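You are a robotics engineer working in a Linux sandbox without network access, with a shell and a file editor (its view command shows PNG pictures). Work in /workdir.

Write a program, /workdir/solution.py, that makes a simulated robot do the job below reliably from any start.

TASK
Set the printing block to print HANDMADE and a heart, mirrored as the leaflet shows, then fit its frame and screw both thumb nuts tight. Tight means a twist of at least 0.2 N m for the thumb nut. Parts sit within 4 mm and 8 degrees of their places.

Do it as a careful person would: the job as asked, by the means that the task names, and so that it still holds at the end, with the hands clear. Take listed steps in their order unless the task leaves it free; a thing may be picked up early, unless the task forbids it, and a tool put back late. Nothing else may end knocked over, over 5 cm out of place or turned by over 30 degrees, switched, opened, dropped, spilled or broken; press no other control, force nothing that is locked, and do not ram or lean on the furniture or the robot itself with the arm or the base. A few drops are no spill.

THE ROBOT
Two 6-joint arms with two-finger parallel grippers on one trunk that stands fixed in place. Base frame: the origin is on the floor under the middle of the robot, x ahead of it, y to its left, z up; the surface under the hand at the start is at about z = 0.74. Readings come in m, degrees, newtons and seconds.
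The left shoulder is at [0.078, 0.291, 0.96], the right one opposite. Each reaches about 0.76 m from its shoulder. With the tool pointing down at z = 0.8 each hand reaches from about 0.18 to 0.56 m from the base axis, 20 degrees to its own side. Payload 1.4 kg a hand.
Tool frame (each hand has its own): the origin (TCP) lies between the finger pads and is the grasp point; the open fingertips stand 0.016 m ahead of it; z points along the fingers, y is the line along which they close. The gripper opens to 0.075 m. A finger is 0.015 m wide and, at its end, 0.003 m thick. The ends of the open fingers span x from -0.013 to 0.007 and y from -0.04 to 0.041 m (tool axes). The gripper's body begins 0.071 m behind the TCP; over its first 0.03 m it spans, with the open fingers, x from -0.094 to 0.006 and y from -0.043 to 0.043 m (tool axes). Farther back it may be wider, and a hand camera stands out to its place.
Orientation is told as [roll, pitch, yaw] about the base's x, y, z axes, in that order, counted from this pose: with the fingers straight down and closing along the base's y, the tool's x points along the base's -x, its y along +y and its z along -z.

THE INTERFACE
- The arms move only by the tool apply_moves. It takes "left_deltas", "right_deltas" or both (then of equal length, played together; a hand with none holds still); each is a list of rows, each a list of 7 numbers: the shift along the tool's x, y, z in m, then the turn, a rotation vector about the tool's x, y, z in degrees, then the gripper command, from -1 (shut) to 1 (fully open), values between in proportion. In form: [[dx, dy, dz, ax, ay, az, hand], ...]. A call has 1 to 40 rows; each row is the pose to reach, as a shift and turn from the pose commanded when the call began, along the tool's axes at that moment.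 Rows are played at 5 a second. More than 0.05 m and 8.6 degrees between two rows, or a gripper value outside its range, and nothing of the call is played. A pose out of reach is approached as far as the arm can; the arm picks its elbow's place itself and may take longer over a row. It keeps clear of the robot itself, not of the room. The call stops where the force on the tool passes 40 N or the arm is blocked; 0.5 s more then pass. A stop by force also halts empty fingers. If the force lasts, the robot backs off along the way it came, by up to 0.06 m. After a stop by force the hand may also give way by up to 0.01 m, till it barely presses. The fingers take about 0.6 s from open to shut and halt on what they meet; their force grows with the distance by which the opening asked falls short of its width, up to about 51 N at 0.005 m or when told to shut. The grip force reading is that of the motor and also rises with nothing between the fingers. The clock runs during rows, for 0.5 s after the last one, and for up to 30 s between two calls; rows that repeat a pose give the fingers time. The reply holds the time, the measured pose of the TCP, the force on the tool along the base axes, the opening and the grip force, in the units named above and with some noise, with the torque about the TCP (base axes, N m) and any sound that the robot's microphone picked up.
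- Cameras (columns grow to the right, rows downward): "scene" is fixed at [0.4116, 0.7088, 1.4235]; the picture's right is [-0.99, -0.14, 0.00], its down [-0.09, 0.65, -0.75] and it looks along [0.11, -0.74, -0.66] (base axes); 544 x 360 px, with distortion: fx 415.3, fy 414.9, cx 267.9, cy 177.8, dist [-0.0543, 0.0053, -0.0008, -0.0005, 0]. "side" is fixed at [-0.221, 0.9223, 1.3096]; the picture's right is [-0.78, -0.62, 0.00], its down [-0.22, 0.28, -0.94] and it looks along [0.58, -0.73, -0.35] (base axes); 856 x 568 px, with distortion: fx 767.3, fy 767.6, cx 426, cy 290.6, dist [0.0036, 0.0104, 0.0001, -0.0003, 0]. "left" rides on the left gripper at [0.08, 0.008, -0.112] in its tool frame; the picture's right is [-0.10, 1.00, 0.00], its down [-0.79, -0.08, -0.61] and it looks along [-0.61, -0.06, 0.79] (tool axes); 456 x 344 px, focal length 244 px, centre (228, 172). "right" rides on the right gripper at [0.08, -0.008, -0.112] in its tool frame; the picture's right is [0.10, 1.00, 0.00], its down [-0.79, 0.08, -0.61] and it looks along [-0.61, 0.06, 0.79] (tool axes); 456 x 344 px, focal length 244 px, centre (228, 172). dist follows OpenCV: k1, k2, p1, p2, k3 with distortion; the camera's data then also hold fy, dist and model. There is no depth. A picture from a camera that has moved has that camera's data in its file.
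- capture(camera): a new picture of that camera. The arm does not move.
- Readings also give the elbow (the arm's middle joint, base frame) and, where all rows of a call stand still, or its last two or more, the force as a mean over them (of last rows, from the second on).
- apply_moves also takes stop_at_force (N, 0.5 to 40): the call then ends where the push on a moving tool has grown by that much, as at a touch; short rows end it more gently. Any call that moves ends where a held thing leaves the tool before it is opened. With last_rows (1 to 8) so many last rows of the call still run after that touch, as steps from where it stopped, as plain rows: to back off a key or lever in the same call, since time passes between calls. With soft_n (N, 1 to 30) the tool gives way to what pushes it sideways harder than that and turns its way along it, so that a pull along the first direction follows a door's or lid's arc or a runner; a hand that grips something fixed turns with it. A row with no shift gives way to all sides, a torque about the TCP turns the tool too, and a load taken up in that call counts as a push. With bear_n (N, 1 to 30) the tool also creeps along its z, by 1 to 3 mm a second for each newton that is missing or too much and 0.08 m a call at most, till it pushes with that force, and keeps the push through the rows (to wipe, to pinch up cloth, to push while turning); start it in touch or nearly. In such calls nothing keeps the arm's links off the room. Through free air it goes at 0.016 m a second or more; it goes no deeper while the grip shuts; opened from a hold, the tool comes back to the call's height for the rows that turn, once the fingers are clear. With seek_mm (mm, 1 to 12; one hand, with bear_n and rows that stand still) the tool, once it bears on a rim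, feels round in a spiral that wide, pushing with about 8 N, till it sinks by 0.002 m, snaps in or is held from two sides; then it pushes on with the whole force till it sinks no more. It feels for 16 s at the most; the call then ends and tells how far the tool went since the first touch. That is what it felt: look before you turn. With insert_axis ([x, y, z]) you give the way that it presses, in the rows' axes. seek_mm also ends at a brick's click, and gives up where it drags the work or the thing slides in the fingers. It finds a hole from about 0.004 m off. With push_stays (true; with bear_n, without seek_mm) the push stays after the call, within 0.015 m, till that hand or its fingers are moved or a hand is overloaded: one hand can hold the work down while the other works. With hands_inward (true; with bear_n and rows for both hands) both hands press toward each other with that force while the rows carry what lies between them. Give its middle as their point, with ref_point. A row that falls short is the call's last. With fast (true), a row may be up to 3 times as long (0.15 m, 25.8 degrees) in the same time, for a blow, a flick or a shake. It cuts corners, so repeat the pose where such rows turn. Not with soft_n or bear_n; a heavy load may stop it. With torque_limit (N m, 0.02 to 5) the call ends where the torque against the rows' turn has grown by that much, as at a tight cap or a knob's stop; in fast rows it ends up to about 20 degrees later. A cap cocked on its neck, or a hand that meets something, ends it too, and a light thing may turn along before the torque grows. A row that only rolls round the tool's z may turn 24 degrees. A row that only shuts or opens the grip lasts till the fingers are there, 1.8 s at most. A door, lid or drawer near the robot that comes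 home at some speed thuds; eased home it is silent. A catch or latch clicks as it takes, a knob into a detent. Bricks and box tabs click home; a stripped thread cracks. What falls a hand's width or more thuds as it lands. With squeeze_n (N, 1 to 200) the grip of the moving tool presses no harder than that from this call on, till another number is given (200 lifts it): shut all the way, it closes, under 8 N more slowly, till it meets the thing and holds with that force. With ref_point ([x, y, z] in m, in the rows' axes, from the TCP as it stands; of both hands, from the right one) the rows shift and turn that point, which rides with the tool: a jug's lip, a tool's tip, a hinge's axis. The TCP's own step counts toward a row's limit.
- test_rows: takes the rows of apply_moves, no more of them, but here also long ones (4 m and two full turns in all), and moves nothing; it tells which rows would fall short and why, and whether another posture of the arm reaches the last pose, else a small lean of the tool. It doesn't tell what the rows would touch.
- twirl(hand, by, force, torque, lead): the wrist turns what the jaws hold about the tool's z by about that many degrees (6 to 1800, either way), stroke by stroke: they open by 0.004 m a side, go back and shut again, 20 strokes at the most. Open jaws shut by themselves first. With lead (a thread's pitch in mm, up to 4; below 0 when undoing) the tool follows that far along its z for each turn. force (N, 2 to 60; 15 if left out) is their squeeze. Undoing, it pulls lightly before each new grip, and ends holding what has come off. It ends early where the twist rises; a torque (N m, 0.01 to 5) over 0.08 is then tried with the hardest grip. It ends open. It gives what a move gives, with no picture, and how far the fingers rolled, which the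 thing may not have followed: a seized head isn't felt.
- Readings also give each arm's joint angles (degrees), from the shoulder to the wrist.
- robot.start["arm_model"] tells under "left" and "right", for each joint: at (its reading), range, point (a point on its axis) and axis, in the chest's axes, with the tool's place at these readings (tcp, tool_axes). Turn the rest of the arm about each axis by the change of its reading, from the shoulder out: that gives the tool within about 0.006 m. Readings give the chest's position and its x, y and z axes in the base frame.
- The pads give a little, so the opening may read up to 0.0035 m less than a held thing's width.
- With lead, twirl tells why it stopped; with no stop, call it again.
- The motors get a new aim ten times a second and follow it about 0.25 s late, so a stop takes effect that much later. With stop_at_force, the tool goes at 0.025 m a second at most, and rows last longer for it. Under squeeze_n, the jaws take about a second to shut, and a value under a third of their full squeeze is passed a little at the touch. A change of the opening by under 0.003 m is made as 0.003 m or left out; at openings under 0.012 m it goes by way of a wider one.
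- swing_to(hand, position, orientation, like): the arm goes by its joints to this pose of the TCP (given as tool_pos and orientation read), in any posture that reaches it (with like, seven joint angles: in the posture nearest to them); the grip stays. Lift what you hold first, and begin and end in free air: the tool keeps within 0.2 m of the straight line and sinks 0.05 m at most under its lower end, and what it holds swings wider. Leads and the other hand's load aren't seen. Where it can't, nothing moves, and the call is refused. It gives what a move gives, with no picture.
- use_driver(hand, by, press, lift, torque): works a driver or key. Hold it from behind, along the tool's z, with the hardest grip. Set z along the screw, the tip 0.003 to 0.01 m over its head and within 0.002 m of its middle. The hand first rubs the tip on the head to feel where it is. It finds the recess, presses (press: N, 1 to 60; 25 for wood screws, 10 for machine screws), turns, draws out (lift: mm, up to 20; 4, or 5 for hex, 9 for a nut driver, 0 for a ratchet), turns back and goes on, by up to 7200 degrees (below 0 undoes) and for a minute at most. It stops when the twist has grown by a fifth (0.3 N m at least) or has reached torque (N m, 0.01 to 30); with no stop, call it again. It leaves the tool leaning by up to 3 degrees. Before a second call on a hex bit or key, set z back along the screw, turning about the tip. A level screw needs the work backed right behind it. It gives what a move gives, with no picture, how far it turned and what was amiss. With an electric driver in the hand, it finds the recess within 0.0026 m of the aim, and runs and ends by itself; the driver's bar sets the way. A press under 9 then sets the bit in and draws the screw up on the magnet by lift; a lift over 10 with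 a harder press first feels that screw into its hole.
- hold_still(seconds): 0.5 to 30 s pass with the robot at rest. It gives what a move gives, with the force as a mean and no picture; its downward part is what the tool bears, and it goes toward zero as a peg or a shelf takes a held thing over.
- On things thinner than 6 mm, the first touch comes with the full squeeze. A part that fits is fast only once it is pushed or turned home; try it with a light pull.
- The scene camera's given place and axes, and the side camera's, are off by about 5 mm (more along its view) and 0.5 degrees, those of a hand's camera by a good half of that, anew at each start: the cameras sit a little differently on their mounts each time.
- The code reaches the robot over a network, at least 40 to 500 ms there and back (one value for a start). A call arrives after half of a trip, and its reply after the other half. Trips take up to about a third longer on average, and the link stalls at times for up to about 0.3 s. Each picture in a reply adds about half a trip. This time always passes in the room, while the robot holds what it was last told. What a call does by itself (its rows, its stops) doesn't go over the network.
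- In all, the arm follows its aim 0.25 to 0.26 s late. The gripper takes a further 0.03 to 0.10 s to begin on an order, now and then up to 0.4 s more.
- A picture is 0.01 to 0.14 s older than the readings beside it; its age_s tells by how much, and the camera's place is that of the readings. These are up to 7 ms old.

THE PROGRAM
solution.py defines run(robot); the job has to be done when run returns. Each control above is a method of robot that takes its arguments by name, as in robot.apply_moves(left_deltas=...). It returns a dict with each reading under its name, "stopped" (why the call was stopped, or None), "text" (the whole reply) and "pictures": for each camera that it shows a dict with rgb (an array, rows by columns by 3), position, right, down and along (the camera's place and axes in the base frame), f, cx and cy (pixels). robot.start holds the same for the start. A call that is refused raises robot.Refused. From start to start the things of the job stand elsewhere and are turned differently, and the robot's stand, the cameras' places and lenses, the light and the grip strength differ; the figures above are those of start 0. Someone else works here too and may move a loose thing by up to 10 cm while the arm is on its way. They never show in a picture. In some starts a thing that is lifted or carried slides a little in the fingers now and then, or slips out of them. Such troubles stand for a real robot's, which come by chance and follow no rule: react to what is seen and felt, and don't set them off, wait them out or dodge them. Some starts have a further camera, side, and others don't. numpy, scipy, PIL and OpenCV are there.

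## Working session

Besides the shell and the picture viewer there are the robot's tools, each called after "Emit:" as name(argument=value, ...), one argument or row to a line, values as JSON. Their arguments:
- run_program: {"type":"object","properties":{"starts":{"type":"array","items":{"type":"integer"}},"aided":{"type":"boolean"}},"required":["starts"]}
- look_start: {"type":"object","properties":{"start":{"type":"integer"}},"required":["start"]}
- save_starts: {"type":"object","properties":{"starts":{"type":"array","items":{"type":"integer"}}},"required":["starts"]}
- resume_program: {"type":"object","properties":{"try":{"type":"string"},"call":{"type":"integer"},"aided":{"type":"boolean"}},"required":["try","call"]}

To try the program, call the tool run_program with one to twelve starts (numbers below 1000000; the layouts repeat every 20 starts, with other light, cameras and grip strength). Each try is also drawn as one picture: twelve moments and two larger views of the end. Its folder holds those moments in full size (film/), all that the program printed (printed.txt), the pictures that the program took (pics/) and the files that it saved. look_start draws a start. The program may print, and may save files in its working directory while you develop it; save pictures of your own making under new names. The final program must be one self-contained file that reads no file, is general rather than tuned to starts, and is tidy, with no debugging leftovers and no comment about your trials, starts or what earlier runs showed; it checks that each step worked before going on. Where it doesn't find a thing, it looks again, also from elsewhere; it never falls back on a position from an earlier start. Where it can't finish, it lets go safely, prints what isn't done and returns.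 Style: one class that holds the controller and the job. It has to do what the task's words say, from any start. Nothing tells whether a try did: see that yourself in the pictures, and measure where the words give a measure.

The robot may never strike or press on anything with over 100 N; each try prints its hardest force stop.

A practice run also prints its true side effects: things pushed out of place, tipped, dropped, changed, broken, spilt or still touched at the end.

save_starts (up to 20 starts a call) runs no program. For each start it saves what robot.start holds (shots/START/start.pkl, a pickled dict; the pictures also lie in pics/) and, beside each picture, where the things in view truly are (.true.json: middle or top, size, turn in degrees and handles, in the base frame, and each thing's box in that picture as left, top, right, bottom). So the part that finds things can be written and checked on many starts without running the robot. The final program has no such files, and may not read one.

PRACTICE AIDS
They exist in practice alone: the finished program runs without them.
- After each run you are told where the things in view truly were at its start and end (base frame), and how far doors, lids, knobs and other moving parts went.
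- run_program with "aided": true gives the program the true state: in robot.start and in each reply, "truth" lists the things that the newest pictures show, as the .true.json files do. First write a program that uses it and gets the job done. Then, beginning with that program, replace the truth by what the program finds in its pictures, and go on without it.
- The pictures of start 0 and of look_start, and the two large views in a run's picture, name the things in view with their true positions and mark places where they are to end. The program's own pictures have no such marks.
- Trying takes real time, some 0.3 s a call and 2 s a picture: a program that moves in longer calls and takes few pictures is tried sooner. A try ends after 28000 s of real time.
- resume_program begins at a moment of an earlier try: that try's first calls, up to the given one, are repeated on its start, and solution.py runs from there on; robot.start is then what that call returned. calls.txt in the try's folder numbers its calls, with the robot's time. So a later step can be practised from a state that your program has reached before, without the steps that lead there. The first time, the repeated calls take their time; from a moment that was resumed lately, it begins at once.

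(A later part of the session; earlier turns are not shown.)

```bash
cd /workdir && cat src/p2*.py src/p3*.py
```

```text
class Vision:
    # ------------------------------------------------------------------ fitting the model to a picture

    @staticmethod
    def make_body(kind, pose, covariance=None, parent=None, shape=None):
        return Record(kind=kind, shape=shape or SHAPES.get(kind), pose=pose, covariance=covariance, parent=parent,
                      letter=None, sureness=0.0, lost=False, agreement=0.0, shown=0, tried=[])

    @staticmethod
    def chain(body):
        """A body and all that it rides on."""
        while body is not None:
            yield body
            body = body.parent

    def place_of(self, body):
        """A body's pose in the world."""
        pose = np.eye(4)
        for link in self.chain(body):
            pose = link.pose @ pose
        return pose

    def rides_on(self, body, other):
        return other in self.chain(body)

    @staticmethod
    def make_view(picture, carrier, mount):
        """A picture without lens distortion, from a camera that sits on this carrier."""
        rgb, f = np.asarray(picture["rgb"], np.float32), picture["f"]
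        middle = np.array([picture["cx"], picture["cy"]]) - 0.5
        if picture.get("dist") is not None:
            lens, plain = (np.array([[f, 0, middle[0]], [0, fy, middle[1]], [0, 0, 1]]) for fy in (picture["fy"], f))
            rgb = cv2.undistort(rgb, lens, np.asarray(picture["dist"], float), None, plain)
        return Record(rgb=rgb, f=f, middle=middle, carrier=carrier, mount=mount, size=np.array(rgb.shape[1::-1]), scores=None, fitted=False)

    @staticmethod
    def features(rgb):
        logs = np.log(np.maximum(rgb, 0) + 8)
        return np.stack([logs.mean(-1), logs[..., 0] - logs[..., 1], logs[..., 1] - logs[..., 2]], -1)

    @staticmethod
    def project(view, local):
        """Pixels of points that are given in the camera's frame."""
        return view.f * local[..., :2] / np.maximum(local[..., 2:], 1e-4) + view.middle

    @staticmethod
    def rays(view, pixels):
        return np.concatenate([(pixels - view.middle) / view.f, np.ones_like(pixels[..., :1])], -1)

    def in_camera(self, view, body=None):
        return inverse(view.carrier.pose @ view.mount) @ self.place_of(body)

    def cast(self, view, bodies, pixels):
        """What the model shows at these pixels: body index (-1: none), face, material and depth."""
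        rays = self.rays(view, pixels.reshape(-1, 2))
        index, face = np.full(len(rays), -1), np.zeros(len(rays), int)
        material, depth = np.full(len(rays), TABLE), np.full(len(rays), np.inf)
        for number, body in enumerate(bodies):
            pose = self.in_camera(view, body)
            origin = inverse(pose)[:3, 3]
            for part in body.shape.parts:
                cone = apply(pose, part.corners)
                near = np.arange(len(rays))
                if cone[:, 2].min() > 0.005:
                    flat = cone[:, :2] / cone[:, 2:]
                    low, high = flat.min(0), flat.max(0)
                    near = np.flatnonzero((rays[:, 0] >= low[0]) & (rays[:, 0] <= high[0]) & (rays[:, 1] >= low[1]) & (rays[:, 1] <= high[1]))
                if not len(near):
                    continue
                slope = rays[near] @ (pose[:3, :3] @ part.planes[:, :3].T)
                slope[np.abs(slope) < 1e-12] = 1e-12
                reach = -(part.planes[:, :3] @ origin + part.planes[:, 3]) / slope
                entries = np.where(slope < 0, reach, -np.inf)
                entry, which = entries.max(1), entries.argmax(1)
                hit = (entry <= np.where(slope > 0, reach, np.inf).min(1)) & (entry > 0) & (entry < depth[near])
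                rows = near[hit]
                index[rows], face[rows], material[rows], depth[rows] = number, part.faces[which[hit]], part.material, entry[hit]
        return [a.reshape(pixels.shape[:-1]) for a in (index, face, material, depth)]

    def visible_edges(self, view, bodies, count=None, clear=2.2):
        """The edge pieces of the first so many bodies that the model shows with plain faces on both sides."""
        owner = np.concatenate([np.full(len(b.shape.pieces), n) for n, b in enumerate(bodies[:count])])
        number = np.concatenate([np.arange(len(b.shape.pieces)) for b in bodies[:count]])
        own = np.concatenate([b.shape.pieces for b in bodies[:count]])
        local = np.concatenate([apply(self.in_camera(view, b), b.shape.pieces) for b in bodies[:count]])
        ends = self.project(view, local)
        length = np.linalg.norm(ends[:, 1] - ends[:, 0], axis=1)
        keep = (local[..., 2].min(1) > 0.02) & (length > 1.5) & np.all((ends > 4) & (ends < view.size - 5), axis=(1, 2))
        owner, number, own, local, ends, length = (a[keep] for a in (owner, number, own, local, ends, length))
        middle, along = self.project(view, local.mean(1)), ends[:, 1] - ends[:, 0]
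        normal = np.c_[-along[:, 1], along[:, 0]] / length[:, None]
        probes = (middle[:, None, None] + np.array([-0.3, 0.3])[:, None, None] * along[:, None, None]
                  + np.array([-clear, -0.7, 0.7, clear])[:, None] * normal[:, None, None])
        index, face, material, depth = self.cast(view, bodies, probes)
        name = index * 100 + face
        keep = np.all(name[..., :2] == name[:, :1, :1], axis=(1, 2)) & np.all(name[..., 2:] == name[:, :1, 2:3], axis=(1, 2))
        keep &= name[:, 0, 1] != name[:, 0, 2]
        gap = depth[:, :, 1:3].mean(1) - local[..., 2].mean(1)[:, None]
        keep &= np.any((index[:, 0, 1:3] == owner[:, None]) & (np.abs(gap) < 0.006), axis=1) & (gap.min(1) > -0.006)
        wide = middle[:, None] + 4 * np.array([[1, 0], [-1, 0], [0, 1], [0, -1]])
        by_finger = np.any(self.cast(view, [b for b in bodies if b.kind == "hand"], wide)[0] >= 0, axis=1)
        keep &= ~by_finger | np.array([self.rides_on(b, view.carrier) for b in bodies])[owner]
        return Record(owner=owner[keep], number=number[keep], point=own.mean(1)[keep], middle=middle[keep], along=along[keep],
                      normal=normal[keep], length=length[keep], sides=material[keep, 0, 1:3])

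    def find_edges(self, view, edges, radius):
        """Searches across each piece for its step in colour; adds the offset found and its spread."""
        across = np.arange(-radius - 3, radius + 3.01, 0.5)
        spots = (edges.middle[:, None, None] + across[:, None, None] * edges.normal[:, None, None]
                 + np.linspace(-0.4, 0.4, 5)[:, None] * edges.along[:, None, None]).astype(np.float32)
        flat = spots.reshape(len(spots), -1, 2)
        profile = cv2.remap(view.rgb, flat[..., 0], flat[..., 1], cv2.INTER_CUBIC, borderMode=cv2.BORDER_REPLICATE)
        profile = profile.reshape(*spots.shape[:3], 3).mean(2)
        slope = gaussian_filter1d(self.features(profile), 1.5, axis=1, order=1) * 2
        weights = np.array([0.35, 1.0, 0.8])
        wanted = (LOOKS[edges.sides[:, 1]] - LOOKS[edges.sides[:, 0]]) * weights
        contrast = np.linalg.norm(wanted, axis=1)
        score = np.einsum("nmc,nc->nm", slope * weights, wanted) / np.maximum(contrast, 1e-6)[:, None]
        plain = contrast < 1e-6
        score[plain] = 0.35 * np.abs(slope[plain, :, 0])
        peak = (score >= np.roll(score, 1, 1)) & (score > np.roll(score, -1, 1)) & (np.abs(across) <= radius)
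        best = np.argmax(np.where(peak, score * np.exp(-0.7 * (across / radius) ** 2), -1), axis=1).clip(6, len(across) - 7)
        rows = np.arange(len(best))
        strength = np.where(peak[rows, best], score[rows, best], 0)
        light = np.maximum(profile, 0) ** GAMMA
        step = light[rows, best + 4] - light[rows, best - 4]
        rise = np.einsum("nmc,nc->nm", gaussian_filter1d(light, 1.2, axis=1, order=1), step / (np.linalg.norm(step, axis=1, keepdims=True) + 1e-6))
        near = best[:, None] + np.arange(-3, 4)
        top = near[rows, np.argmax(rise[rows[:, None], near], axis=1)]
        before, at, after = (rise[rows, top + k] for k in (-1, 0, 1))
        height = np.linalg.norm(profile[rows, best + 4] - profile[rows, best - 4], axis=1) + 1e-6
        edges.offset = across[top] + 0.25 * np.clip((before - after) / np.minimum(before - 2 * at + after, -1e-6), -1, 1)
        edges.found = (strength > np.where(plain, 0.02, 0.12 * contrast)) & (at >= np.maximum(before, after)) & (height > 8)
        edges.spread = np.sqrt((0.2 ** 2 + (8 / height) ** 2) * np.maximum(1, 8 / edges.length))

    def edge_slopes(self, view, bodies, edges, free):
        """Where the edges lie in the picture, and how they shift with the six numbers of each free body."""
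        slots = {id(body): slice(6 * k, 6 * k + 6) for k, body in enumerate(free)}
        rows, pixels = np.zeros((len(edges.owner), 6 * len(free))), np.zeros((len(edges.owner), 2))
        camera = view.carrier.pose @ view.mount
        for number in np.unique(edges.owner):
            mine, body = edges.owner == number, bodies[number]
            point = apply(self.place_of(body), edges.point[mine])
            local, way = apply(inverse(camera), point), edges.normal[mine]
            pixels[mine] = self.project(view, local)
            pull = (np.c_[way, -np.sum(way * local[:, :2], 1) / local[:, 2]] * view.f / local[:, 2:]) @ camera[:3, :3].T
            for link, sign in [(link, 1) for link in self.chain(body)] + [(view.carrier, -1)]:
                if id(link) in slots:
                    axes, lever = self.place_of(link.parent)[:3, :3], point - self.place_of(link)[:3, 3]
                    rows[mine, slots[id(link)]] += sign * np.c_[pull @ axes, np.cross(lever, pull) @ axes]
        return pixels, rows

    def fit(self, view, bodies, free, radii, count=None):
        """Fits the free bodies to the picture's edges. Returns the edges and the new covariance of each free body."""
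        prior = block_diag(*[np.linalg.inv(body.covariance) for body in free])
        starts, state, normal = [body.pose for body in free], np.zeros(len(prior)), prior
        for radius in radii:
            edges = self.visible_edges(view, bodies, count)
            edges.good = np.zeros(len(edges.owner), bool)
            if not len(edges.owner):
                break
            self.find_edges(view, edges, radius)
            seen = edges.middle + edges.offset[:, None] * edges.normal
            pixels, rows = self.edge_slopes(view, bodies, edges, free)
            offsets, before = np.sum((seen - pixels) * edges.normal, 1), state
            for tolerance in (radius / 2, radius / 3, radius / 5, radius / 8):
                misfit = offsets - rows @ (state - before)
                scale = np.hypot(tolerance, 1.5 * edges.spread)
                weight = edges.found / (edges.spread ** 2 + (tolerance / 2) ** 2) / (1 + (misfit / scale) ** 2) ** 2 / 3
                normal = rows.T @ (rows * weight[:, None]) + prior
                state = state + np.linalg.solve(normal, rows.T @ (weight * misfit) - prior @ state)
            edges.misfit, edges.weight, edges.rows = offsets - rows @ (state - before), weight, rows
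            edges.good = edges.found & (np.abs(edges.misfit) < 0.8)
            for body, start, step in zip(free, starts, state.reshape(-1, 6)):
                body.pose = moved(start, step)
        covariance = np.linalg.inv(normal)
        return edges, [covariance[k:k + 6, k:k + 6] for k in range(0, len(prior), 6)]

class Search:
    # ------------------------------------------------------------------ finding things by their colours

    def colour_scores(self, view, bodies):
        """For each pixel and material, how well they agree (-1 to 1); 0 where a hand is in the way."""
        if view.scores is None:
            looks = self.features(cv2.GaussianBlur(view.rgb, (0, 0), 0.7))
            material = self.render(view, [b for b in bodies if b.kind in ("board", "hand")], 4)[2]
            sample = looks[2::4, 2::4][material == BOARD]
            if len(sample) > 200:
                view.carrier.green = np.median(sample[sample[:, 1] <= np.median(sample[:, 1])], axis=0)
            looks -= view.carrier.green
            distance = np.stack([np.sum(np.square((looks - look) / LOOK_WIDTHS), -1) for look in LOOKS.astype(np.float32)], -1)
            scores = np.exp(-0.25 * (distance - distance.min(-1, keepdims=True)))
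            view.scores = np.stack([scores[..., [k] + ALSO_SHOWS.get(k, [])].max(-1) for k in range(len(LOOKS))], -1) * 2 - 1
            view.free = cv2.resize((material != FINGER).astype(np.uint8), tuple(view.size), interpolation=cv2.INTER_NEAREST)
            view.scores *= view.free[..., None]
        return view.scores

    def render(self, view, bodies, step):
        """The model's picture at every so many pixels."""
        columns, rows = (np.arange(step // 2, size, step, dtype=float) for size in view.size)
        return self.cast(view, bodies, grid(columns, rows).reshape(len(rows), len(columns), 2))

    def align_roughly(self, view, bodies, span):
        """Turns the camera by up to this angle so that the model's colours cover the picture's."""
        width, height = view.size
        pixels = grid(np.arange(-40.0, width + 40, 5), np.arange(-40.0, height, 5))
        material = self.cast(view, [b for b in bodies if b.kind != "hand" and not self.rides_on(b, view.carrier)], pixels)[2]
        scores = self.colour_scores(view, bodies)
        scores = ((scores - scores[view.free > 0].mean(0)) * view.free[..., None]).astype(np.float32)
        rays, best, step = self.rays(view, pixels), np.zeros(3), span / 3
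        steps = grid(*[np.arange(-3, 4)] * 3)
        for blur in (4, 2, 1):
            soft = np.pad(cv2.GaussianBlur(scores, (0, 0), blur), ((1, 1), (1, 1), (0, 0)))
            tries = best + steps * step
            spots = self.project(view, rays @ Rotation.from_rotvec(tries).as_matrix()).round().astype(int) + 1
            total = soft[spots[..., 1].clip(0, height + 1), spots[..., 0].clip(0, width + 1), material].sum(1)
            best, step = tries[np.argmax(total)], step / 3
        view.carrier.pose = view.carrier.pose @ view.mount @ turn(*best) @ inverse(view.mount)

    def ground_point(self, view, pixel, height):
        """Where the ray through this pixel meets the level plane at this height."""
        camera = view.carrier.pose @ view.mount
        ray = self.rays(view, np.asarray(pixel, float)) @ camera[:3, :3].T
        return camera[:3, 3] + ray * ((height - camera[2, 3]) / np.minimum(ray[..., 2:], -1e-3))

    def coverage(self, view, bodies, body):
        """How well the colours agree where the model shows this body (-1 to 1), and what share of it shows."""
        outline = self.project(view, apply(self.in_camera(view, body), body.shape.corners))
        low, high = outline.min(0), outline.max(0)
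        pixels = grid(*np.linspace(low, high, 30).T)
        pixels = pixels[self.cast(view, [body], pixels)[0] == 0]
        inside = pixels[np.all((pixels >= 0) & (pixels <= view.size - 1), axis=1)]
        index, _, material, _ = self.cast(view, [body] + [b for b in bodies if b is not body], inside)
        columns, rows = inside[index == 0].round().astype(int).T
        if not len(rows):
            return 0.0, 0.0
        return self.colour_scores(view, bodies)[rows, columns, material[index == 0]].mean(), len(rows) / len(pixels)

    def stray_blobs(self, view, bodies, kind):
        """Pixel middles of the patches in this kind's colour that no known body accounts for, largest first."""
        material, shape = MAIN_MATERIAL[kind], SHAPES[kind]
        mask = self.colour_scores(view, bodies)[..., material] > 0.8
        shown = self.render(view, bodies, 2)[2]
        known = np.isin(shown, (BOARD, CRADLE, TABLE) if kind != "frame" else (BOARD, CRADLE), invert=True)
        mask &= cv2.resize(cv2.dilate(known.astype(np.uint8), np.ones((3, 3))), tuple(view.size), interpolation=cv2.INTER_NEAREST) == 0
        count, _, stats, middles = cv2.connectedComponentsWithStats(cv2.morphologyEx(mask.astype(np.uint8), cv2.MORPH_CLOSE, np.ones((3, 3))))
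        points = self.ground_point(view, middles, shape.middle[2])
        area = stats[:, 4] * (apply(inverse(view.carrier.pose @ view.mount), points)[:, 2] / view.f / shape.radius) ** 2
        on_board = apply(inverse(self.board.pose), points)
        keep = (np.abs(on_board[:, 1]) < 0.45) & (on_board[:, 0] > -0.28) & (on_board[:, 0] < 0.16) & (area > 0.08) & (stats[:, 4] > 8)
        return [middles[k] for k in np.argsort(-area) if k and keep[k]]

    def match(self, view, bodies, kind, poses, reach):
        """Slides each pose over the picture by up to reach pixels. Returns the best pose and its merit (up to 1)."""
        trial = self.make_body(kind, poses[0])
        middle = apply(self.in_camera(view, trial), trial.shape.middle)
        radius = view.f * trial.shape.radius * np.linalg.norm(middle) / middle[2] ** 2
        step = max(1.0, radius / 40)
        half, slide = int(radius / step) + 4, int(np.ceil(reach / step))
        centre, line = self.project(view, middle), np.arange(-half - slide, half + slide + 1) * step
        window = (centre + grid(line, line).reshape(len(line), len(line), 2)).astype(np.float32)
        scores = self.colour_scores(view, bodies)
        materials = {part.material for part in trial.shape.parts}
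        patches = {k: cv2.remap(np.ascontiguousarray(scores[..., k], np.float32), window, None, cv2.INTER_LINEAR) for k in materials}
        index, _, material, depth = self.cast(view, [b for b in bodies if b.kind not in ("board", "cradle")], window)
        rim = np.where(index < 0, -np.maximum(patches[MAIN_MATERIAL[kind]], 0), 0).astype(np.float32)
        for patch in patches.values():
            patch[index >= 0] = np.where(depth < middle[2], 0, -0.3)[index >= 0]
        best = (-np.inf, poses[0], None, 1)
        for trial.pose in poses:
            index, _, material, _ = self.cast(view, [trial], window[slide:-slide, slide:-slide])
            inside = (index == 0).astype(np.float32)
            total = cv2.matchTemplate(rim, cv2.dilate(inside, np.ones((7, 7))) - inside, cv2.TM_CCORR)
            for k in materials:
                total += cv2.matchTemplate(patches[k], (material == k).astype(np.float32), cv2.TM_CCORR)
            _, peak, _, spot = cv2.minMaxLoc(total)
            if peak > best[0]:
                best = (peak, trial.pose, (np.array(spot) - slide) * step, inside.sum())
        peak, pose, slid, area = best
        height = apply(pose, trial.shape.middle)[2]
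        return shift(*(self.ground_point(view, centre + slid, height) - self.ground_point(view, centre, height))) @ pose, peak / max(area, 1)

    @staticmethod
    def resting_pose(kind, rest, yaw, point, height):
        """The pose of a thing that lies that way up, with its middle over this point."""
        shape, pose = SHAPES[kind], turn(0, 0, yaw) @ rest
        pose[:2, 3] = point[:2] - apply(pose, shape.middle)[:2]
        pose[2, 3] = height - apply(pose, shape.corners)[:, 2].min()
        return pose

    def locate(self, view, bodies, kind, pixel, rests, heights):
        """The pose in which a thing of this kind best explains the patch at this pixel, and its merit."""
        shape, found = SHAPES[kind], []
        for rest, height in product(rests, heights):
            lift = apply(self.resting_pose(kind, rest, 0, np.zeros(2), height), shape.middle)[2]
            point = self.ground_point(view, pixel, lift)
            reach = 0.6 * shape.radius * view.f / np.linalg.norm(point - (view.carrier.pose @ view.mount)[:3, 3])
            step = 20 * DEG if shape.radius < 0.05 else 6 * DEG
            circle_of_turns = np.pi if abs(rest[2, 2]) > 0.9 else 2 * np.pi
            yaws = np.arange(0, circle_of_turns, step) - np.pi / 2 if kind != "nut" or abs(rest[2, 2]) < 0.9 else [0.0]
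            for _ in range(2):
                pose, merit = self.match(view, bodies, kind, [self.resting_pose(kind, rest, yaw, point, height) for yaw in yaws], reach)
                point, reach, step = apply(pose, shape.middle), reach / 3, step / 4
                yaws = yaw_of(pose @ inverse(rest)) + step * np.arange(-2, 3)
            found.append((merit, pose))
        merit, pose = max(found, key=lambda pair: pair[0])
        return pose, merit

    def match_letters(self, view, block, letters, reach):
        """How well each letter matches a block's top within reach mm, best first:
        the merit, the letter, whether it is upside down, and its offset in the block's x and y."""
        pose = self.in_camera(view, block)
        eye = inverse(pose)[:3, 3] - [0, 0, 35 * MM]
        margin = round(2 * reach)
        right, up = grid((np.arange(-margin, 28 + margin) - 13.5) / 2, (15.5 - np.arange(-margin, 32 + margin)) / 2).T
        points = apply(pose, np.c_[up, -right, np.full(len(up), 35.0)] * MM).reshape(32 + 2 * margin, -1, 3)
        pixels, probes = self.project(view, points), points[margin + 1:-margin:7, margin + 1:-margin:6]
        if (eye[2] < 0.45 * np.linalg.norm(eye) or view.f * eye[2] / (eye @ eye) < 0.55 / MM or pixels.min() < 0 or np.any(pixels > view.size - 1)
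                or np.any(self.cast(view, self.scene(), self.project(view, probes))[3] < probes[..., 2] - 4 * MM)):
            return []
        ink, merits = -cv2.remap(view.rgb[..., 1].copy(), pixels.astype(np.float32), None, cv2.INTER_CUBIC), []
        for letter in letters:
            for way in (1,) if letter in SAME_UPSIDE_DOWN else (1, -1):
                _, merit, _, spot = cv2.minMaxLoc(cv2.matchTemplate(ink, glyph_image(letter)[::way, ::way].copy(), cv2.TM_CCOEFF_NORMED))
                merits.append((merit, letter, way < 0, (margin - np.array(spot[::-1])) / 2 * MM))
        return sorted(merits, key=lambda entry: -entry[0])
```

```bash
cd /workdir && cat src/p4*.py src/p5*.py
```

```text
class Arms:
    # ------------------------------------------------------------------ the arms and their errors

    @staticmethod
    def world_pose(axes, position):
        pose = shift(*(np.asarray(position) - [0, 0, BOARD_HEIGHT]))
        pose[:3, :3] = Rotation.from_matrix(axes).as_matrix()
        return pose

    def camera_pose(self, picture):
        return self.world_pose(np.c_[picture["right"], picture["down"], picture["along"]], picture["position"])

    def tool_pose(self, reply, name):
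        axes = Rotation.from_euler("xyz", reply[name + "_orientation"], degrees=True).as_matrix()
        return self.world_pose(axes @ DOWN[:3, :3], reply[name + "_tool_pos"])

    def make_arm(self, name):
        """The arm as a chain of six joints, whose angles are counted from the stretched, upright pose."""
        start = self.robot.start
        model = start["arm_model"][name]
        used = np.any(model["axis"], axis=1)
        chest = np.asarray(start["chest position"])
        points, axes = np.array(model["point"])[used] + chest - [0, 0, BOARD_HEIGHT], np.array(model["axis"])[used]
        tool = self.world_pose(np.array(model["tool_axes"]).T, np.array(model["tcp"]) + chest)
        wrist = points[5] + axes[5] * ((points[4] - points[5]) @ axes[5])
        radial = np.cross(axes[1], [0, 0, 1])
        radial *= np.sign(radial @ (wrist - points[0]))
        across = np.cross([0, 0, 1], radial)
        signs = np.sign(np.sum(axes * [[0, 0, 1], across, across, across, radial, -tool[:3, 2]], axis=1))
        axes = axes * signs[:, None]
        flat = (points - points[0]) @ (1j * radial + [0, 0, 1])
        drop = ((wrist - points[0]) @ (1j * radial + [0, 0, 1]) - flat[3]) / np.exp(1j * np.arctan2(-axes[4, 2], axes[4] @ radial))
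        arm = Record(name=name, side=1 if name == "left" else -1, held=None, calibrated=False, parked=False)
        arm.links = np.array([points[0], [flat[1].imag, 0, flat[1].real], [0, 0, abs(flat[2] - flat[1])],
                              [0, 0, abs(flat[3] - flat[2])], [drop.imag, 0, drop.real], [0, 0, 0]])
        arm.flange = DOWN @ shift(*-apply(inverse(tool), wrist))
        ranges = (np.array(model["range"])[used] - np.array(model["at"])[used, None]) * DEG * signs[:, None]
        arm.limits = np.sort(ranges, axis=1) + self.solve(arm, tool)[:, None]
        arm.limits[2, 0] = max(arm.limits[2, 0], LEAST_BEND)
        read = self.tool_pose(start, name)
        arm.mount = inverse(read) @ self.camera_pose(start["pictures"][name])
        arm.errors, arm.error_covariance = np.zeros(len(ERROR_SPREADS)), np.diag(ERROR_SPREADS ** 2)
        arm.joints = arm.aim = arm.command = arm.seen_at = self.solve(arm, read)
        arm.drag, arm.opening, arm.grip = np.zeros(6), start[name + "_opening"], FULL_OPENING
        arm.park = hand_pose((280, 400 * arm.side, 160), 0, 0)
        arm.hand = self.make_body("hand", read, shape=hand_shape(round(arm.opening / MM)))
        return arm

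    @staticmethod
    def forward(arm, joints):
        """The tool's pose for these joint angles, and each joint's axis and place."""
        pose, axes, points = np.broadcast_to(np.eye(4), joints.shape[:-1] + (4, 4)), [], []
        for link, axis, angle in zip(arm.links, (2, 1, 1, 1, 0, 2), np.moveaxis(joints, -1, 0)):
            step, a, b = np.array(np.broadcast_to(shift(*link), pose.shape)), (axis + 1) % 3, (axis + 2) % 3
            step[..., a, a] = step[..., b, b] = np.cos(angle)
            step[..., a, b], step[..., b, a] = -np.sin(angle), np.sin(angle)
            pose = pose @ step
            axes.append(pose[..., :3, axis])
            points.append(pose[..., :3, 3])
        return pose @ arm.flange, np.stack(axes, -2), np.stack(points, -2)

    @staticmethod
    def solve(arm, poses):
        """The joint angles for these tool poses; the elbow's bend comes out negative beyond the arm's reach."""
        poses = poses @ inverse(arm.flange)
        wrist, up, ahead = poses[..., :3, 3] - arm.links[0], poses[..., :3, 2], poses[..., :3, 0]
        azimuth = np.arctan2(wrist[..., 1], wrist[..., 0])
        cos, sin = np.cos(azimuth), np.sin(azimuth)
        pitch = np.arctan2(up[..., 0] * cos + up[..., 1] * sin, up[..., 2])
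        tilt = np.arcsin(np.clip(up[..., 0] * sin - up[..., 1] * cos, -1, 1))
        hinge = np.stack([cos * np.cos(pitch), sin * np.cos(pitch), -np.sin(pitch)], -1)
        roll = np.arctan2(np.sum(np.cross(hinge, ahead) * up, -1), np.sum(hinge * ahead, -1))
        flat = arm.links @ [1j, 0, 1]
        span = wrist[..., 2] + 1j * np.hypot(wrist[..., 0], wrist[..., 1]) - flat[1] - flat[4] * np.exp(1j * pitch)
        upper, fore = flat[2].real, flat[3].real
        cosine = (np.abs(span) ** 2 - upper ** 2 - fore ** 2) / (2 * upper * fore)
        bend = np.arccos(np.clip(cosine, -1, 1)) - np.maximum(cosine - 1, 0)
        shoulder = np.angle(span / (upper + fore * np.exp(1j * bend)))
        return np.stack([azimuth, shoulder, bend, pitch - shoulder - bend, tilt, roll], -1)

    @staticmethod
    def room(arm, joints):
        """How far these joint angles stay from the nearest limit."""
        return np.minimum(joints - arm.limits[:, 0], arm.limits[:, 1] - joints).min(-1)

    def joint_errors(self, arm, joints):
        """By how much the joints truly differ from their readings, and the weight's torque that bends them."""
        pose, axes, points = self.forward(arm, joints)
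        levers = (pose @ HAND_WEIGHT_AT)[..., None, :3] - points
        torques = np.sum(axes * np.cross(levers, [0, 0, -10.0]), -1)
        return arm.errors[OFFSETS] + arm.errors[FLEX] * torques, torques

    def end_errors(self, arm, joints):
        """The error at the arm's base, and at its tool; what was last seen of the latter fades with the distance."""
        nearness = np.exp(-np.linalg.norm((joints - arm.seen_at) / FADING, axis=-1).min())
        return moved(np.eye(4), arm.errors[BASE]), moved(np.eye(4), arm.errors[MOUNT] + nearness * arm.errors[PLAY]), nearness

    def true_pose(self, arm, joints):
        base, tool, _ = self.end_errors(arm, joints)
        return base @ self.forward(arm, joints + self.joint_errors(arm, joints)[0])[0] @ tool

    def joints_for(self, arm, poses):
        """The joint readings at which the tool truly has these poses."""
        joints = arm.aim
        for _ in range(2):
            base, tool, _ = self.end_errors(arm, joints)
            joints = self.solve(arm, inverse(base) @ poses @ inverse(tool))
            joints = joints - self.joint_errors(arm, joints)[0]
        return joints

    def predict_hand(self, arm):
        """Sets the hand's pose and covariance from the readings. Returns how the pose shifts with the errors."""
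        keep = np.ones(len(arm.errors))
        keep[PLAY] = self.end_errors(arm, arm.joints)[2]
        arm.errors, arm.seen_at = arm.errors * keep, arm.joints
        keep[PLAY] *= 0.8
        arm.error_covariance = arm.error_covariance * np.outer(keep, keep) + np.diag((1 - keep ** 2 + 1e-4) * ERROR_SPREADS ** 2)
        pose = arm.hand.pose = self.true_pose(arm, arm.joints)
        offsets, torques = self.joint_errors(arm, arm.joints)
        _, axes, points = self.forward(arm, arm.joints + offsets)
        by_joint = np.c_[np.cross(axes, pose[:3, 3] - points), axes].T
        by_base, by_tool = np.eye(6), block_diag(pose[:3, :3], pose[:3, :3])
        by_base[:3, 3:] = np.cross(np.eye(3), pose[:3, 3]).T
        slopes = np.c_[by_joint, by_joint * torques, by_base, by_tool, by_tool]
        arm.hand.covariance = slopes @ arm.error_covariance @ slopes.T
        return slopes

    @staticmethod
    def learn_errors(arm, slopes, step, before, after):
        """Updates the arm's errors from the step by which a picture moved the hand's pose."""
        gain = arm.error_covariance @ slopes.T @ np.linalg.inv(before)
        arm.errors = arm.errors + gain @ step
        arm.error_covariance = arm.error_covariance - gain @ (before - after) @ gain.T

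    # ------------------------------------------------------------------ moving

    def take_readings(self, reply):
        self.reply = reply
        for arm in self.arms:
            arm.joints = self.solve(arm, self.tool_pose(reply, arm.name)) - BACKLASH * arm.drag
            arm.opening = reply[arm.name + "_opening"]
            arm.hand.pose, arm.hand.shape = self.true_pose(arm, arm.joints), hand_shape(max(0, round(arm.opening / MM)))

    def send(self, arm, steps, **options):
        """One call of rows. Raises Trouble if it is cut short or the held part is gone."""
        rows = [[*map(float, step[:3]), *map(float, step[3:] / DEG), float(2 * arm.grip / FULL_OPENING - 1)] for step in steps]
        self.take_readings(self.robot.apply_moves(**{arm.name + "_deltas": rows}, **options))
        if self.reply["stopped"]:
            arm.command = arm.aim = arm.joints
        if arm.held and arm.opening < arm.held.width - 5 * MM:
            self.lose(self.detach(arm))
            raise Trouble(f"the {arm.name} hand lost its part")
        if self.reply["stopped"] and "torque_limit" not in options:
            raise Trouble(f"the {arm.name} arm stopped: {self.reply['stopped']}")

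    def play(self, arm, path, free=True, **options):
        """Plays a list of joint angles, leading each joint by its friction and backlash.
        In free air, the miss at the end corrects later moves."""
        path = list(path) + [path[-1]]
        for first in range(0, len(path), 40):
            origin, commands = self.forward(arm, arm.command)[0], []
            for joints in path[first:first + 40]:
                arm.drag = np.clip(arm.drag + (joints - arm.aim) / (0.05 * DEG), -1, 1)
                arm.aim, arm.command = joints, joints + (FRICTION + BACKLASH) * arm.drag
                commands.append(arm.command)
            self.send(arm, [step_to(np.eye(4), inverse(origin) @ pose) for pose in self.forward(arm, np.array(commands))[0]], **options)
            if self.reply["stopped"]:
                break
        if free:
            arm.command = arm.command + 0.5 * (arm.joints - arm.aim)

    def glide(self, arm, *goals, pace=20 * MM, free=True, **options):
        """Moves straight through these true poses."""
        path, start = [], self.true_pose(arm, arm.aim)
        for goal in goals:
            step = step_to(start, goal)
            count = int(1.5 * max(np.linalg.norm(step[:3]) / pace, np.linalg.norm(step[3:]) / (250 * DEG * pace))) + 1
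            path += [self.joints_for(arm, moved(start, share * step)) for share in eased(count)]
            start = goal
        if self.room(arm, np.array(path)).min() < -4 * DEG:
            raise Trouble("a pose is out of reach")
        self.play(arm, path, free, **options)

    def settle(self, arm, goal, tolerance=1.3 * MM):
        """Glides to a pose in free air, and again while the readings say that it was missed."""
        for _ in range(4):
            self.glide(arm, goal, pace=12 * MM)
            if np.linalg.norm(step_to(arm.hand.pose, goal)[:3]) < tolerance:
                return

    def rise(self, arm, height):
        """Lifts the hand straight up, or by the shoulder where that is out of reach."""
        goal = raised(self.true_pose(arm, arm.aim), height)
        if self.room(arm, self.joints_for(arm, goal)) > DEG:
            return self.glide(arm, goal, pace=12 * MM)
        return self.play(arm, [arm.aim - [0, share * height / 0.5, 0, 0, 0, 0] for share in eased(int(height / (8 * MM)) + 2)])

    def set_opening(self, arm, opening, squeeze=200):
        arm.grip = min(opening, FULL_OPENING)
        self.send(arm, np.zeros((2, 6)), squeeze_n=squeeze)

class Look:
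    # ------------------------------------------------------------------ looking

    def scene(self):
        return [body for body in self.bodies if not any(link.lost for link in self.chain(body))] + [arm.hand for arm in self.arms]

    def of_kind(self, kind, lost=False):
        return [body for body in self.bodies if body.kind == kind and body.lost == lost]

    def in_view(self, view, body):
        local = apply(self.in_camera(view, body), body.shape.corners)
        pixels = self.project(view, local[local[:, 2] > 0.02])
        return len(pixels) > 0 and np.all(pixels.max(0) > 0) and np.all(pixels.min(0) < view.size)

    def capture(self, name):
        return self.robot.capture(camera=name)["pictures"][name]

    def look(self, arm, search=False):
        """Takes a picture with this hand's camera and brings the hand, its errors and all things in view up to date."""
        picture = self.capture(arm.name)
        slopes = self.predict_hand(arm)
        view = self.make_view(picture, arm.hand, arm.mount)
        if not arm.calibrated and arm.opening > FULL_OPENING - MM:
            self.calibrate_mount(arm, view)
        predicted, before = arm.hand.pose, arm.hand.covariance
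        if self.register(view, 0.6) or self.register_anew(view):
            self.learn_errors(arm, slopes, step_to(predicted, arm.hand.pose), before, arm.hand.covariance)
            self.check_bodies(view)
            for kind in RESTS:
                if self.of_kind(kind, lost=True) or search and kind in ("block", "nut"):
                    self.add_strays(view, kind)
            self.read_letters(view)
        return view

    def calibrate_mount(self, arm, view):
        """Finds where the camera truly sits, from the outline of the open fingers."""
        fingers = self.make_body("fingers", np.eye(4), spread(3, 3, 3, 0, 0, 0), arm.hand, hand_shape(round(FULL_OPENING / MM), True))
        edges, _ = self.fit(view, [fingers], [fingers], (10, 6, 4, 3, 2))
        if edges.good.sum() > 0.4 * len(fingers.shape.pieces):
            arm.mount = view.mount = inverse(fingers.pose) @ arm.mount
            arm.calibrated = True

    def in_doubt(self, view):
        """Whether the camera's pose is too unsure for a narrow search."""
        sway = np.sqrt(np.diag(view.carrier.covariance))
        return view.f * (sway[3:].max() + sway[:3].max() / np.linalg.norm(self.in_camera(view, self.board)[:3, 3])) > 5

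    def register(self, view, share):
        """Fits the camera and the things in view, with a wide search if the narrow one fails.
        Returns whether this share of the edges agrees, from about where the camera should be."""
        bodies = [body for body in self.scene() if body.kind == "hand" or self.in_view(view, body)]
        free = [view.carrier] + [body for body in bodies if body.kind != "hand" and body.covariance is not None]
        saved, in_doubt = [(body.pose, body.covariance) for body in free], self.in_doubt(view)
        for wide in (True,) if in_doubt else (False, True):
            for body, (pose, covariance) in zip(free, saved):
                body.pose, body.covariance = pose, covariance + self.unrest(body) * (25 if wide else 1)
            if wide and view.carrier.kind == "hand":
                self.align_roughly(view, bodies, 8 * DEG if in_doubt else 3 * DEG)
            view.edges, covariances = self.fit(view, bodies, free, (12, 8, 5, 3, 2) if wide else (5, 3, 2))
            around = np.array([not self.rides_on(body, view.carrier) for body in bodies])[view.edges.owner]
            step = step_to(saved[0][0], view.carrier.pose)
            view.fitted = (view.edges.good[around].sum() >= max(15, share * around.sum())
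                           and step @ np.linalg.solve(view.carrier.covariance, step) < 60)
            if view.fitted:
                break
        for body, (pose, covariance), new in zip(free, saved, covariances):
            body.pose, body.covariance = (body.pose, new) if view.fitted else (pose, covariance)
        for body in self.bodies:
            mine = np.array([other is body for other in bodies])[view.edges.owner]
            body.shown, body.agreement = mine.sum(), view.edges.good[mine].sum() / max(1, mine.sum())
        return view.fitted

    def register_anew(self, view):
        """Registers a picture in which the holder or the frame may lie elsewhere than the map has it."""
        for body in self.holder, self.frame:
            if body.parent is None and not body.lost and self.in_view(view, body) and not self.in_doubt(view):
                body.shown, body.agreement = 0, 0.0
                self.follow(view, body)
        return self.register(view, 0.4)

    @staticmethod
    def unrest(body):
        """How much a thing may shift unnoticed between two pictures."""
        if body.kind in ("hand", "camera"):
            return spread(0.2, 0.2, 0.2, 0.05, 0.05, 0.05)
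        if body.parent is not None and body.parent.kind == "hand":
            return spread(0.15, 0.05, 0.15, 0.2, 0.4, 0.1)
        if body.parent is not None and body.kind == "nut":
            return spread(0, 0, 0.6, 0, 0, 0)
        return spread(0.2, 0.2, 0, 0, 0, 0.1 if body.shape.radius > 0.05 else 0.5 * (body.kind == "block"))

    def fit_alone(self, view, body, covariance, radii, others):
        """Fits one body while the camera and the others stay."""
        body.covariance = covariance
        edges, (body.covariance,) = self.fit(view, [body] + others, [body], radii, 1)
        body.shown, body.agreement = len(edges.good), edges.good.sum() / max(1, len(edges.good))

    def refit(self, view, body, covariance):
        """Searches within this covariance for the pose in which a body's colours explain the picture best,
        and fits its edges from there."""
        riders = [other for other in self.scene() if other is not body and self.rides_on(other, body)]
        others = [other for other in self.scene() if not self.rides_on(other, body) and (other.kind == "hand" or self.in_view(view, other))]
        outline = self.project(view, apply(self.in_camera(view, body), body.shape.corners))
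        low, high = np.clip([outline.min(0) - 20, outline.max(0) + 20], 0, view.size - 1)
        pixels = grid(*[np.arange(int(a), int(b) + 1, max(1, int(np.sqrt(np.prod(high - low)) / 70))) for a, b in zip(low, high)])
        scores = self.colour_scores(view, self.scene())[pixels[:, 1], pixels[:, 0]]
        _, _, behind, distance = self.cast(view, others, pixels.astype(float))
        scores = scores - scores[np.arange(len(pixels)), behind, None]
        start, centre = body.pose, shift(*body.shape.middle)
        axes = np.linalg.cholesky(covariance).T

        def merit(state):
            body.pose = moved(start @ centre, state @ axes) @ inverse(centre)
            _, _, material, depth = self.cast(view, [body] + riders, pixels.astype(float))
            return scores[depth < distance, material[depth < distance]].sum()

        state = np.zeros(6)
        first = best = merit(state)
        scale = 0.015 * max(first, 0.3 * np.count_nonzero(self.cast(view, [body], pixels.astype(float))[0] == 0))
        ways = [way for way in np.eye(6) if np.linalg.norm(way @ axes * np.repeat([1, body.shape.radius], 3)) > 1.5 * MM]
        ways += [(a + sign * b) * 0.7 for a, b in combinations(ways, 2) for sign in (1, -1)]
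        for sizes in (-2, -1, 1, 2), (-1, -0.5, 0.5, 1), (-0.5, -0.25, 0.25, 0.5), (-0.2, 0.2):
            for way in ways:
                for trial in [state + size * way for size in sizes]:
                    if (value := merit(trial) - scale * trial @ trial) > best:
                        best, state = value, trial
        merit(state * (best > first + 2 * scale))
        self.fit_alone(view, body, covariance, (3, 2, 2), riders + others)

    def check_bodies(self, view):
        """Follows the parts that have slid in the fingers and the things that have shifted on the board."""
        for body in self.scene():
            if any(arm.held is body for arm in self.arms):
                before = dict(vars(body))
                if body.shown and (body.kind != "frame" or body.agreement < 0.75 or body.parent is not view.carrier):
                    self.refit(view, body, SLIDES[body.kind])
                if body.kind == "frame" and np.abs(apply(body.pose, STUDS) - apply(before["pose"], STUDS)).max() < 2 * MM:
                    vars(body).update(before)
            elif body.kind in RESTS and body.shown >= 4 and body.agreement < 0.6 and (body.parent is None or body.kind == "nut"):
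                self.follow(view, body)

    def follow(self, view, body):
        """Searches for a thing near its place in the map, and marks it as lost if it should show but doesn't."""
        before = dict(vars(body))
        self.refit(view, body, self.unrest(body) * (25 if body.parent else 900 if body.shape.radius > 0.05 else 400))
        if body.agreement < max(0.55, before["agreement"] + 0.15) or body.shown < max(4, 0.6 * before["shown"]):
            vars(body).update(before)
        if body.agreement < 0.5:
            merit, share = self.coverage(view, self.scene(), body)
            if merit < 0 and share > (0.1 if body.shape.radius > 0.05 else 0.3):
                self.lose(body)

    def lose(self, body):
        """Keeps a thing in the map only as a hint of where to search."""
        body.lost = True

    def find_kit(self):
        """Starts the map with the board, the holder and the frame as the fixed camera shows them."""
        for retries in 2, 1, 0:
            picture = self.robot.start["pictures"]["scene"] if retries == 2 else self.capture("scene")
            self.scene_camera = self.make_body("camera", self.camera_pose(picture), spread(2, 2, 2, 0.2, 0.2, 0.2))
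            view = self.make_view(picture, self.scene_camera, np.eye(4))
            self.board, self.bodies = self.make_body("board", shift(0.5, 0, 0)), []
            self.colour_scores(view, [self.board] + self.scene())
            if all(self.add_large_body(view, kind) for kind in ("board", "holder", "frame")):
                _, self.holder, self.frame = self.bodies
                self.register(view, 0.4)
                self.bodies.append(self.make_body("cradle", shift(0, 0, -CRADLE_TOP) @ self.frame.pose))
                return
            for arm in self.arms:
                self.park(arm)
        raise Trouble("the board, the holder or the frame is not in sight")

    def add_large_body(self, view, kind):
        """Enters the best match for the one thing of this kind. Returns whether there is one."""
        found = [self.locate(view, self.scene(), kind, pixel, UPRIGHT, [CRADLE_TOP if kind == "frame" else 0.0])
                 for pixel in self.stray_blobs(view, self.scene(), kind)[:3]]
        pose, merit = max(found, key=lambda pair: pair[1], default=(None, 0.0))
        if merit > 0.35:
            pose = pose @ turn(0, 0, np.pi * (pose[0, 0] < 0))
            self.bodies.append(self.make_body(kind, pose, spread(20, 40, 0, 0, 0, 3) if kind == "board" else spread(5, 5, 0, 0, 0, 2)))
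            self.board = self.bodies[0]
        return merit > 0.35

    def floor_at(self, points):
        """The height of the board, or beside it of the table, under these points."""
        beside = np.any(np.abs(apply(inverse(self.board.pose), points)[..., :2]) > self.board.shape.corners.max(0)[:2] + 3 * MM, axis=-1)
        return -BOARD_THICKNESS * beside

    def likely_heights(self, view, kind, pixel):
        """The heights on which a thing of this kind may lie that shows at this pixel."""
        heights = [self.floor_at(self.ground_point(view, pixel, SHAPES[kind].middle[2]))]
        x, y, _ = np.abs(apply(inverse(self.holder.pose), self.ground_point(view, pixel, 35 * MM)))
        if kind != "holder" and x < 45 * MM and y < 140 * MM:
            heights += {"block": [SLOT_FLOOR, HOLDER_TOP], "frame": [HOLDER_TOP, STUD_TOP, PAD_TOP], "nut": [FRAME_TOP, STUD_TOP - 3 * MM]}[kind]
        return heights + [CRADLE_TOP] * (kind == "frame")

    def add_strays(self, view, kind):
        """Enters the things of this kind that the picture shows and the map lacks."""
        large = kind in ("holder", "frame")
        for pixel in self.stray_blobs(view, self.scene(), kind)[:12]:
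            lost = self.of_kind(kind, lost=True)
            if self.cast(view, [b for b in self.scene() if b.kind == kind], pixel[None])[0][0] >= 0 or large and not lost:
                continue
            pose, merit = self.locate(view, self.scene(), kind, pixel, RESTS[kind] if lost else UPRIGHT, self.likely_heights(view, kind, pixel))
            if merit < 0.25:
                continue
            body = self.make_body(kind, pose @ turn(0, 0, np.pi * (large and pose[0, 0] < 0)))
            self.fit_alone(view, body, spread(3, 3, 0, 0, 0, 10 * (kind != "nut")), (4, 3, 2), self.scene())
            if lost and body.agreement < 0.5 and kind != "holder":
                self.refit(view, body, spread(4, 4, 8, 3, 8, 3) if large else spread(4, 4, 4, 15, 15, 10))
            merit, share = self.coverage(view, self.scene(), body)
            if merit > 0.3 and share > (0.4 if large else 0.6 if lost else 0.8) and body.agreement > 0.4:
                self.enter(body, lost)

    def enter(self, body, lost):
        """Puts a found thing in the map, as the nearest of the lost ones if there are any."""
        offsets = apply(inverse(self.holder.pose), body.pose[:3, 3]) - STUDS
        if body.kind == "nut" and np.linalg.norm(offsets[:, :2], axis=1).min() < 5 * MM:
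            body.pose, body.parent = shift(0, np.sign(offsets[:, 1].mean()) * STUDS[0, 1], max(offsets[0, 2], FRAME_TOP)), self.holder
        body.covariance = 50 * self.unrest(body) + (0 if body.parent else body.covariance)
        if lost:
            old = min(lost, key=lambda other: np.linalg.norm((self.place_of(other) - self.place_of(body))[:3, 3]))
            vars(old).update(vars(body), letter=old.letter)
        else:
            self.bodies.append(body)

    def read_letters(self, view):
        """Names the loose blocks, and measures by their letters where the blocks in the slot stand."""
        for block in self.of_kind("block"):
            if block.parent is self.holder:
                merit, _, upside_down, offset = (self.match_letters(view, block, [block.letter], 5) or [(None, None, False, None)])[0]
                block.shown, block.agreement = 0 if merit is None else 10, 0.0
                if block.shown and merit > 0.6 and not upside_down and abs(offset[0]) < 2.2 * MM:
                    block.pose, block.agreement = shift(0, offset[1]) @ block.pose, merit
            elif block.shown and block.agreement > 0.4 and block.parent is None:
                merits = self.match_letters(view, block, GLYPHS, 1.5)
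                if merits and merits[0][0] > 0.55 and merits[0][0] - merits[1][0] > max(0.08, block.sureness):
                    (_, block.letter, upside_down, _), block.sureness = merits[0], merits[0][0] - merits[1][0]
                    if upside_down or block.letter in SAME_UPSIDE_DOWN and block.pose[0, 0] < -0.1:
                        block.pose = block.pose @ turn(0, 0, np.pi)
```

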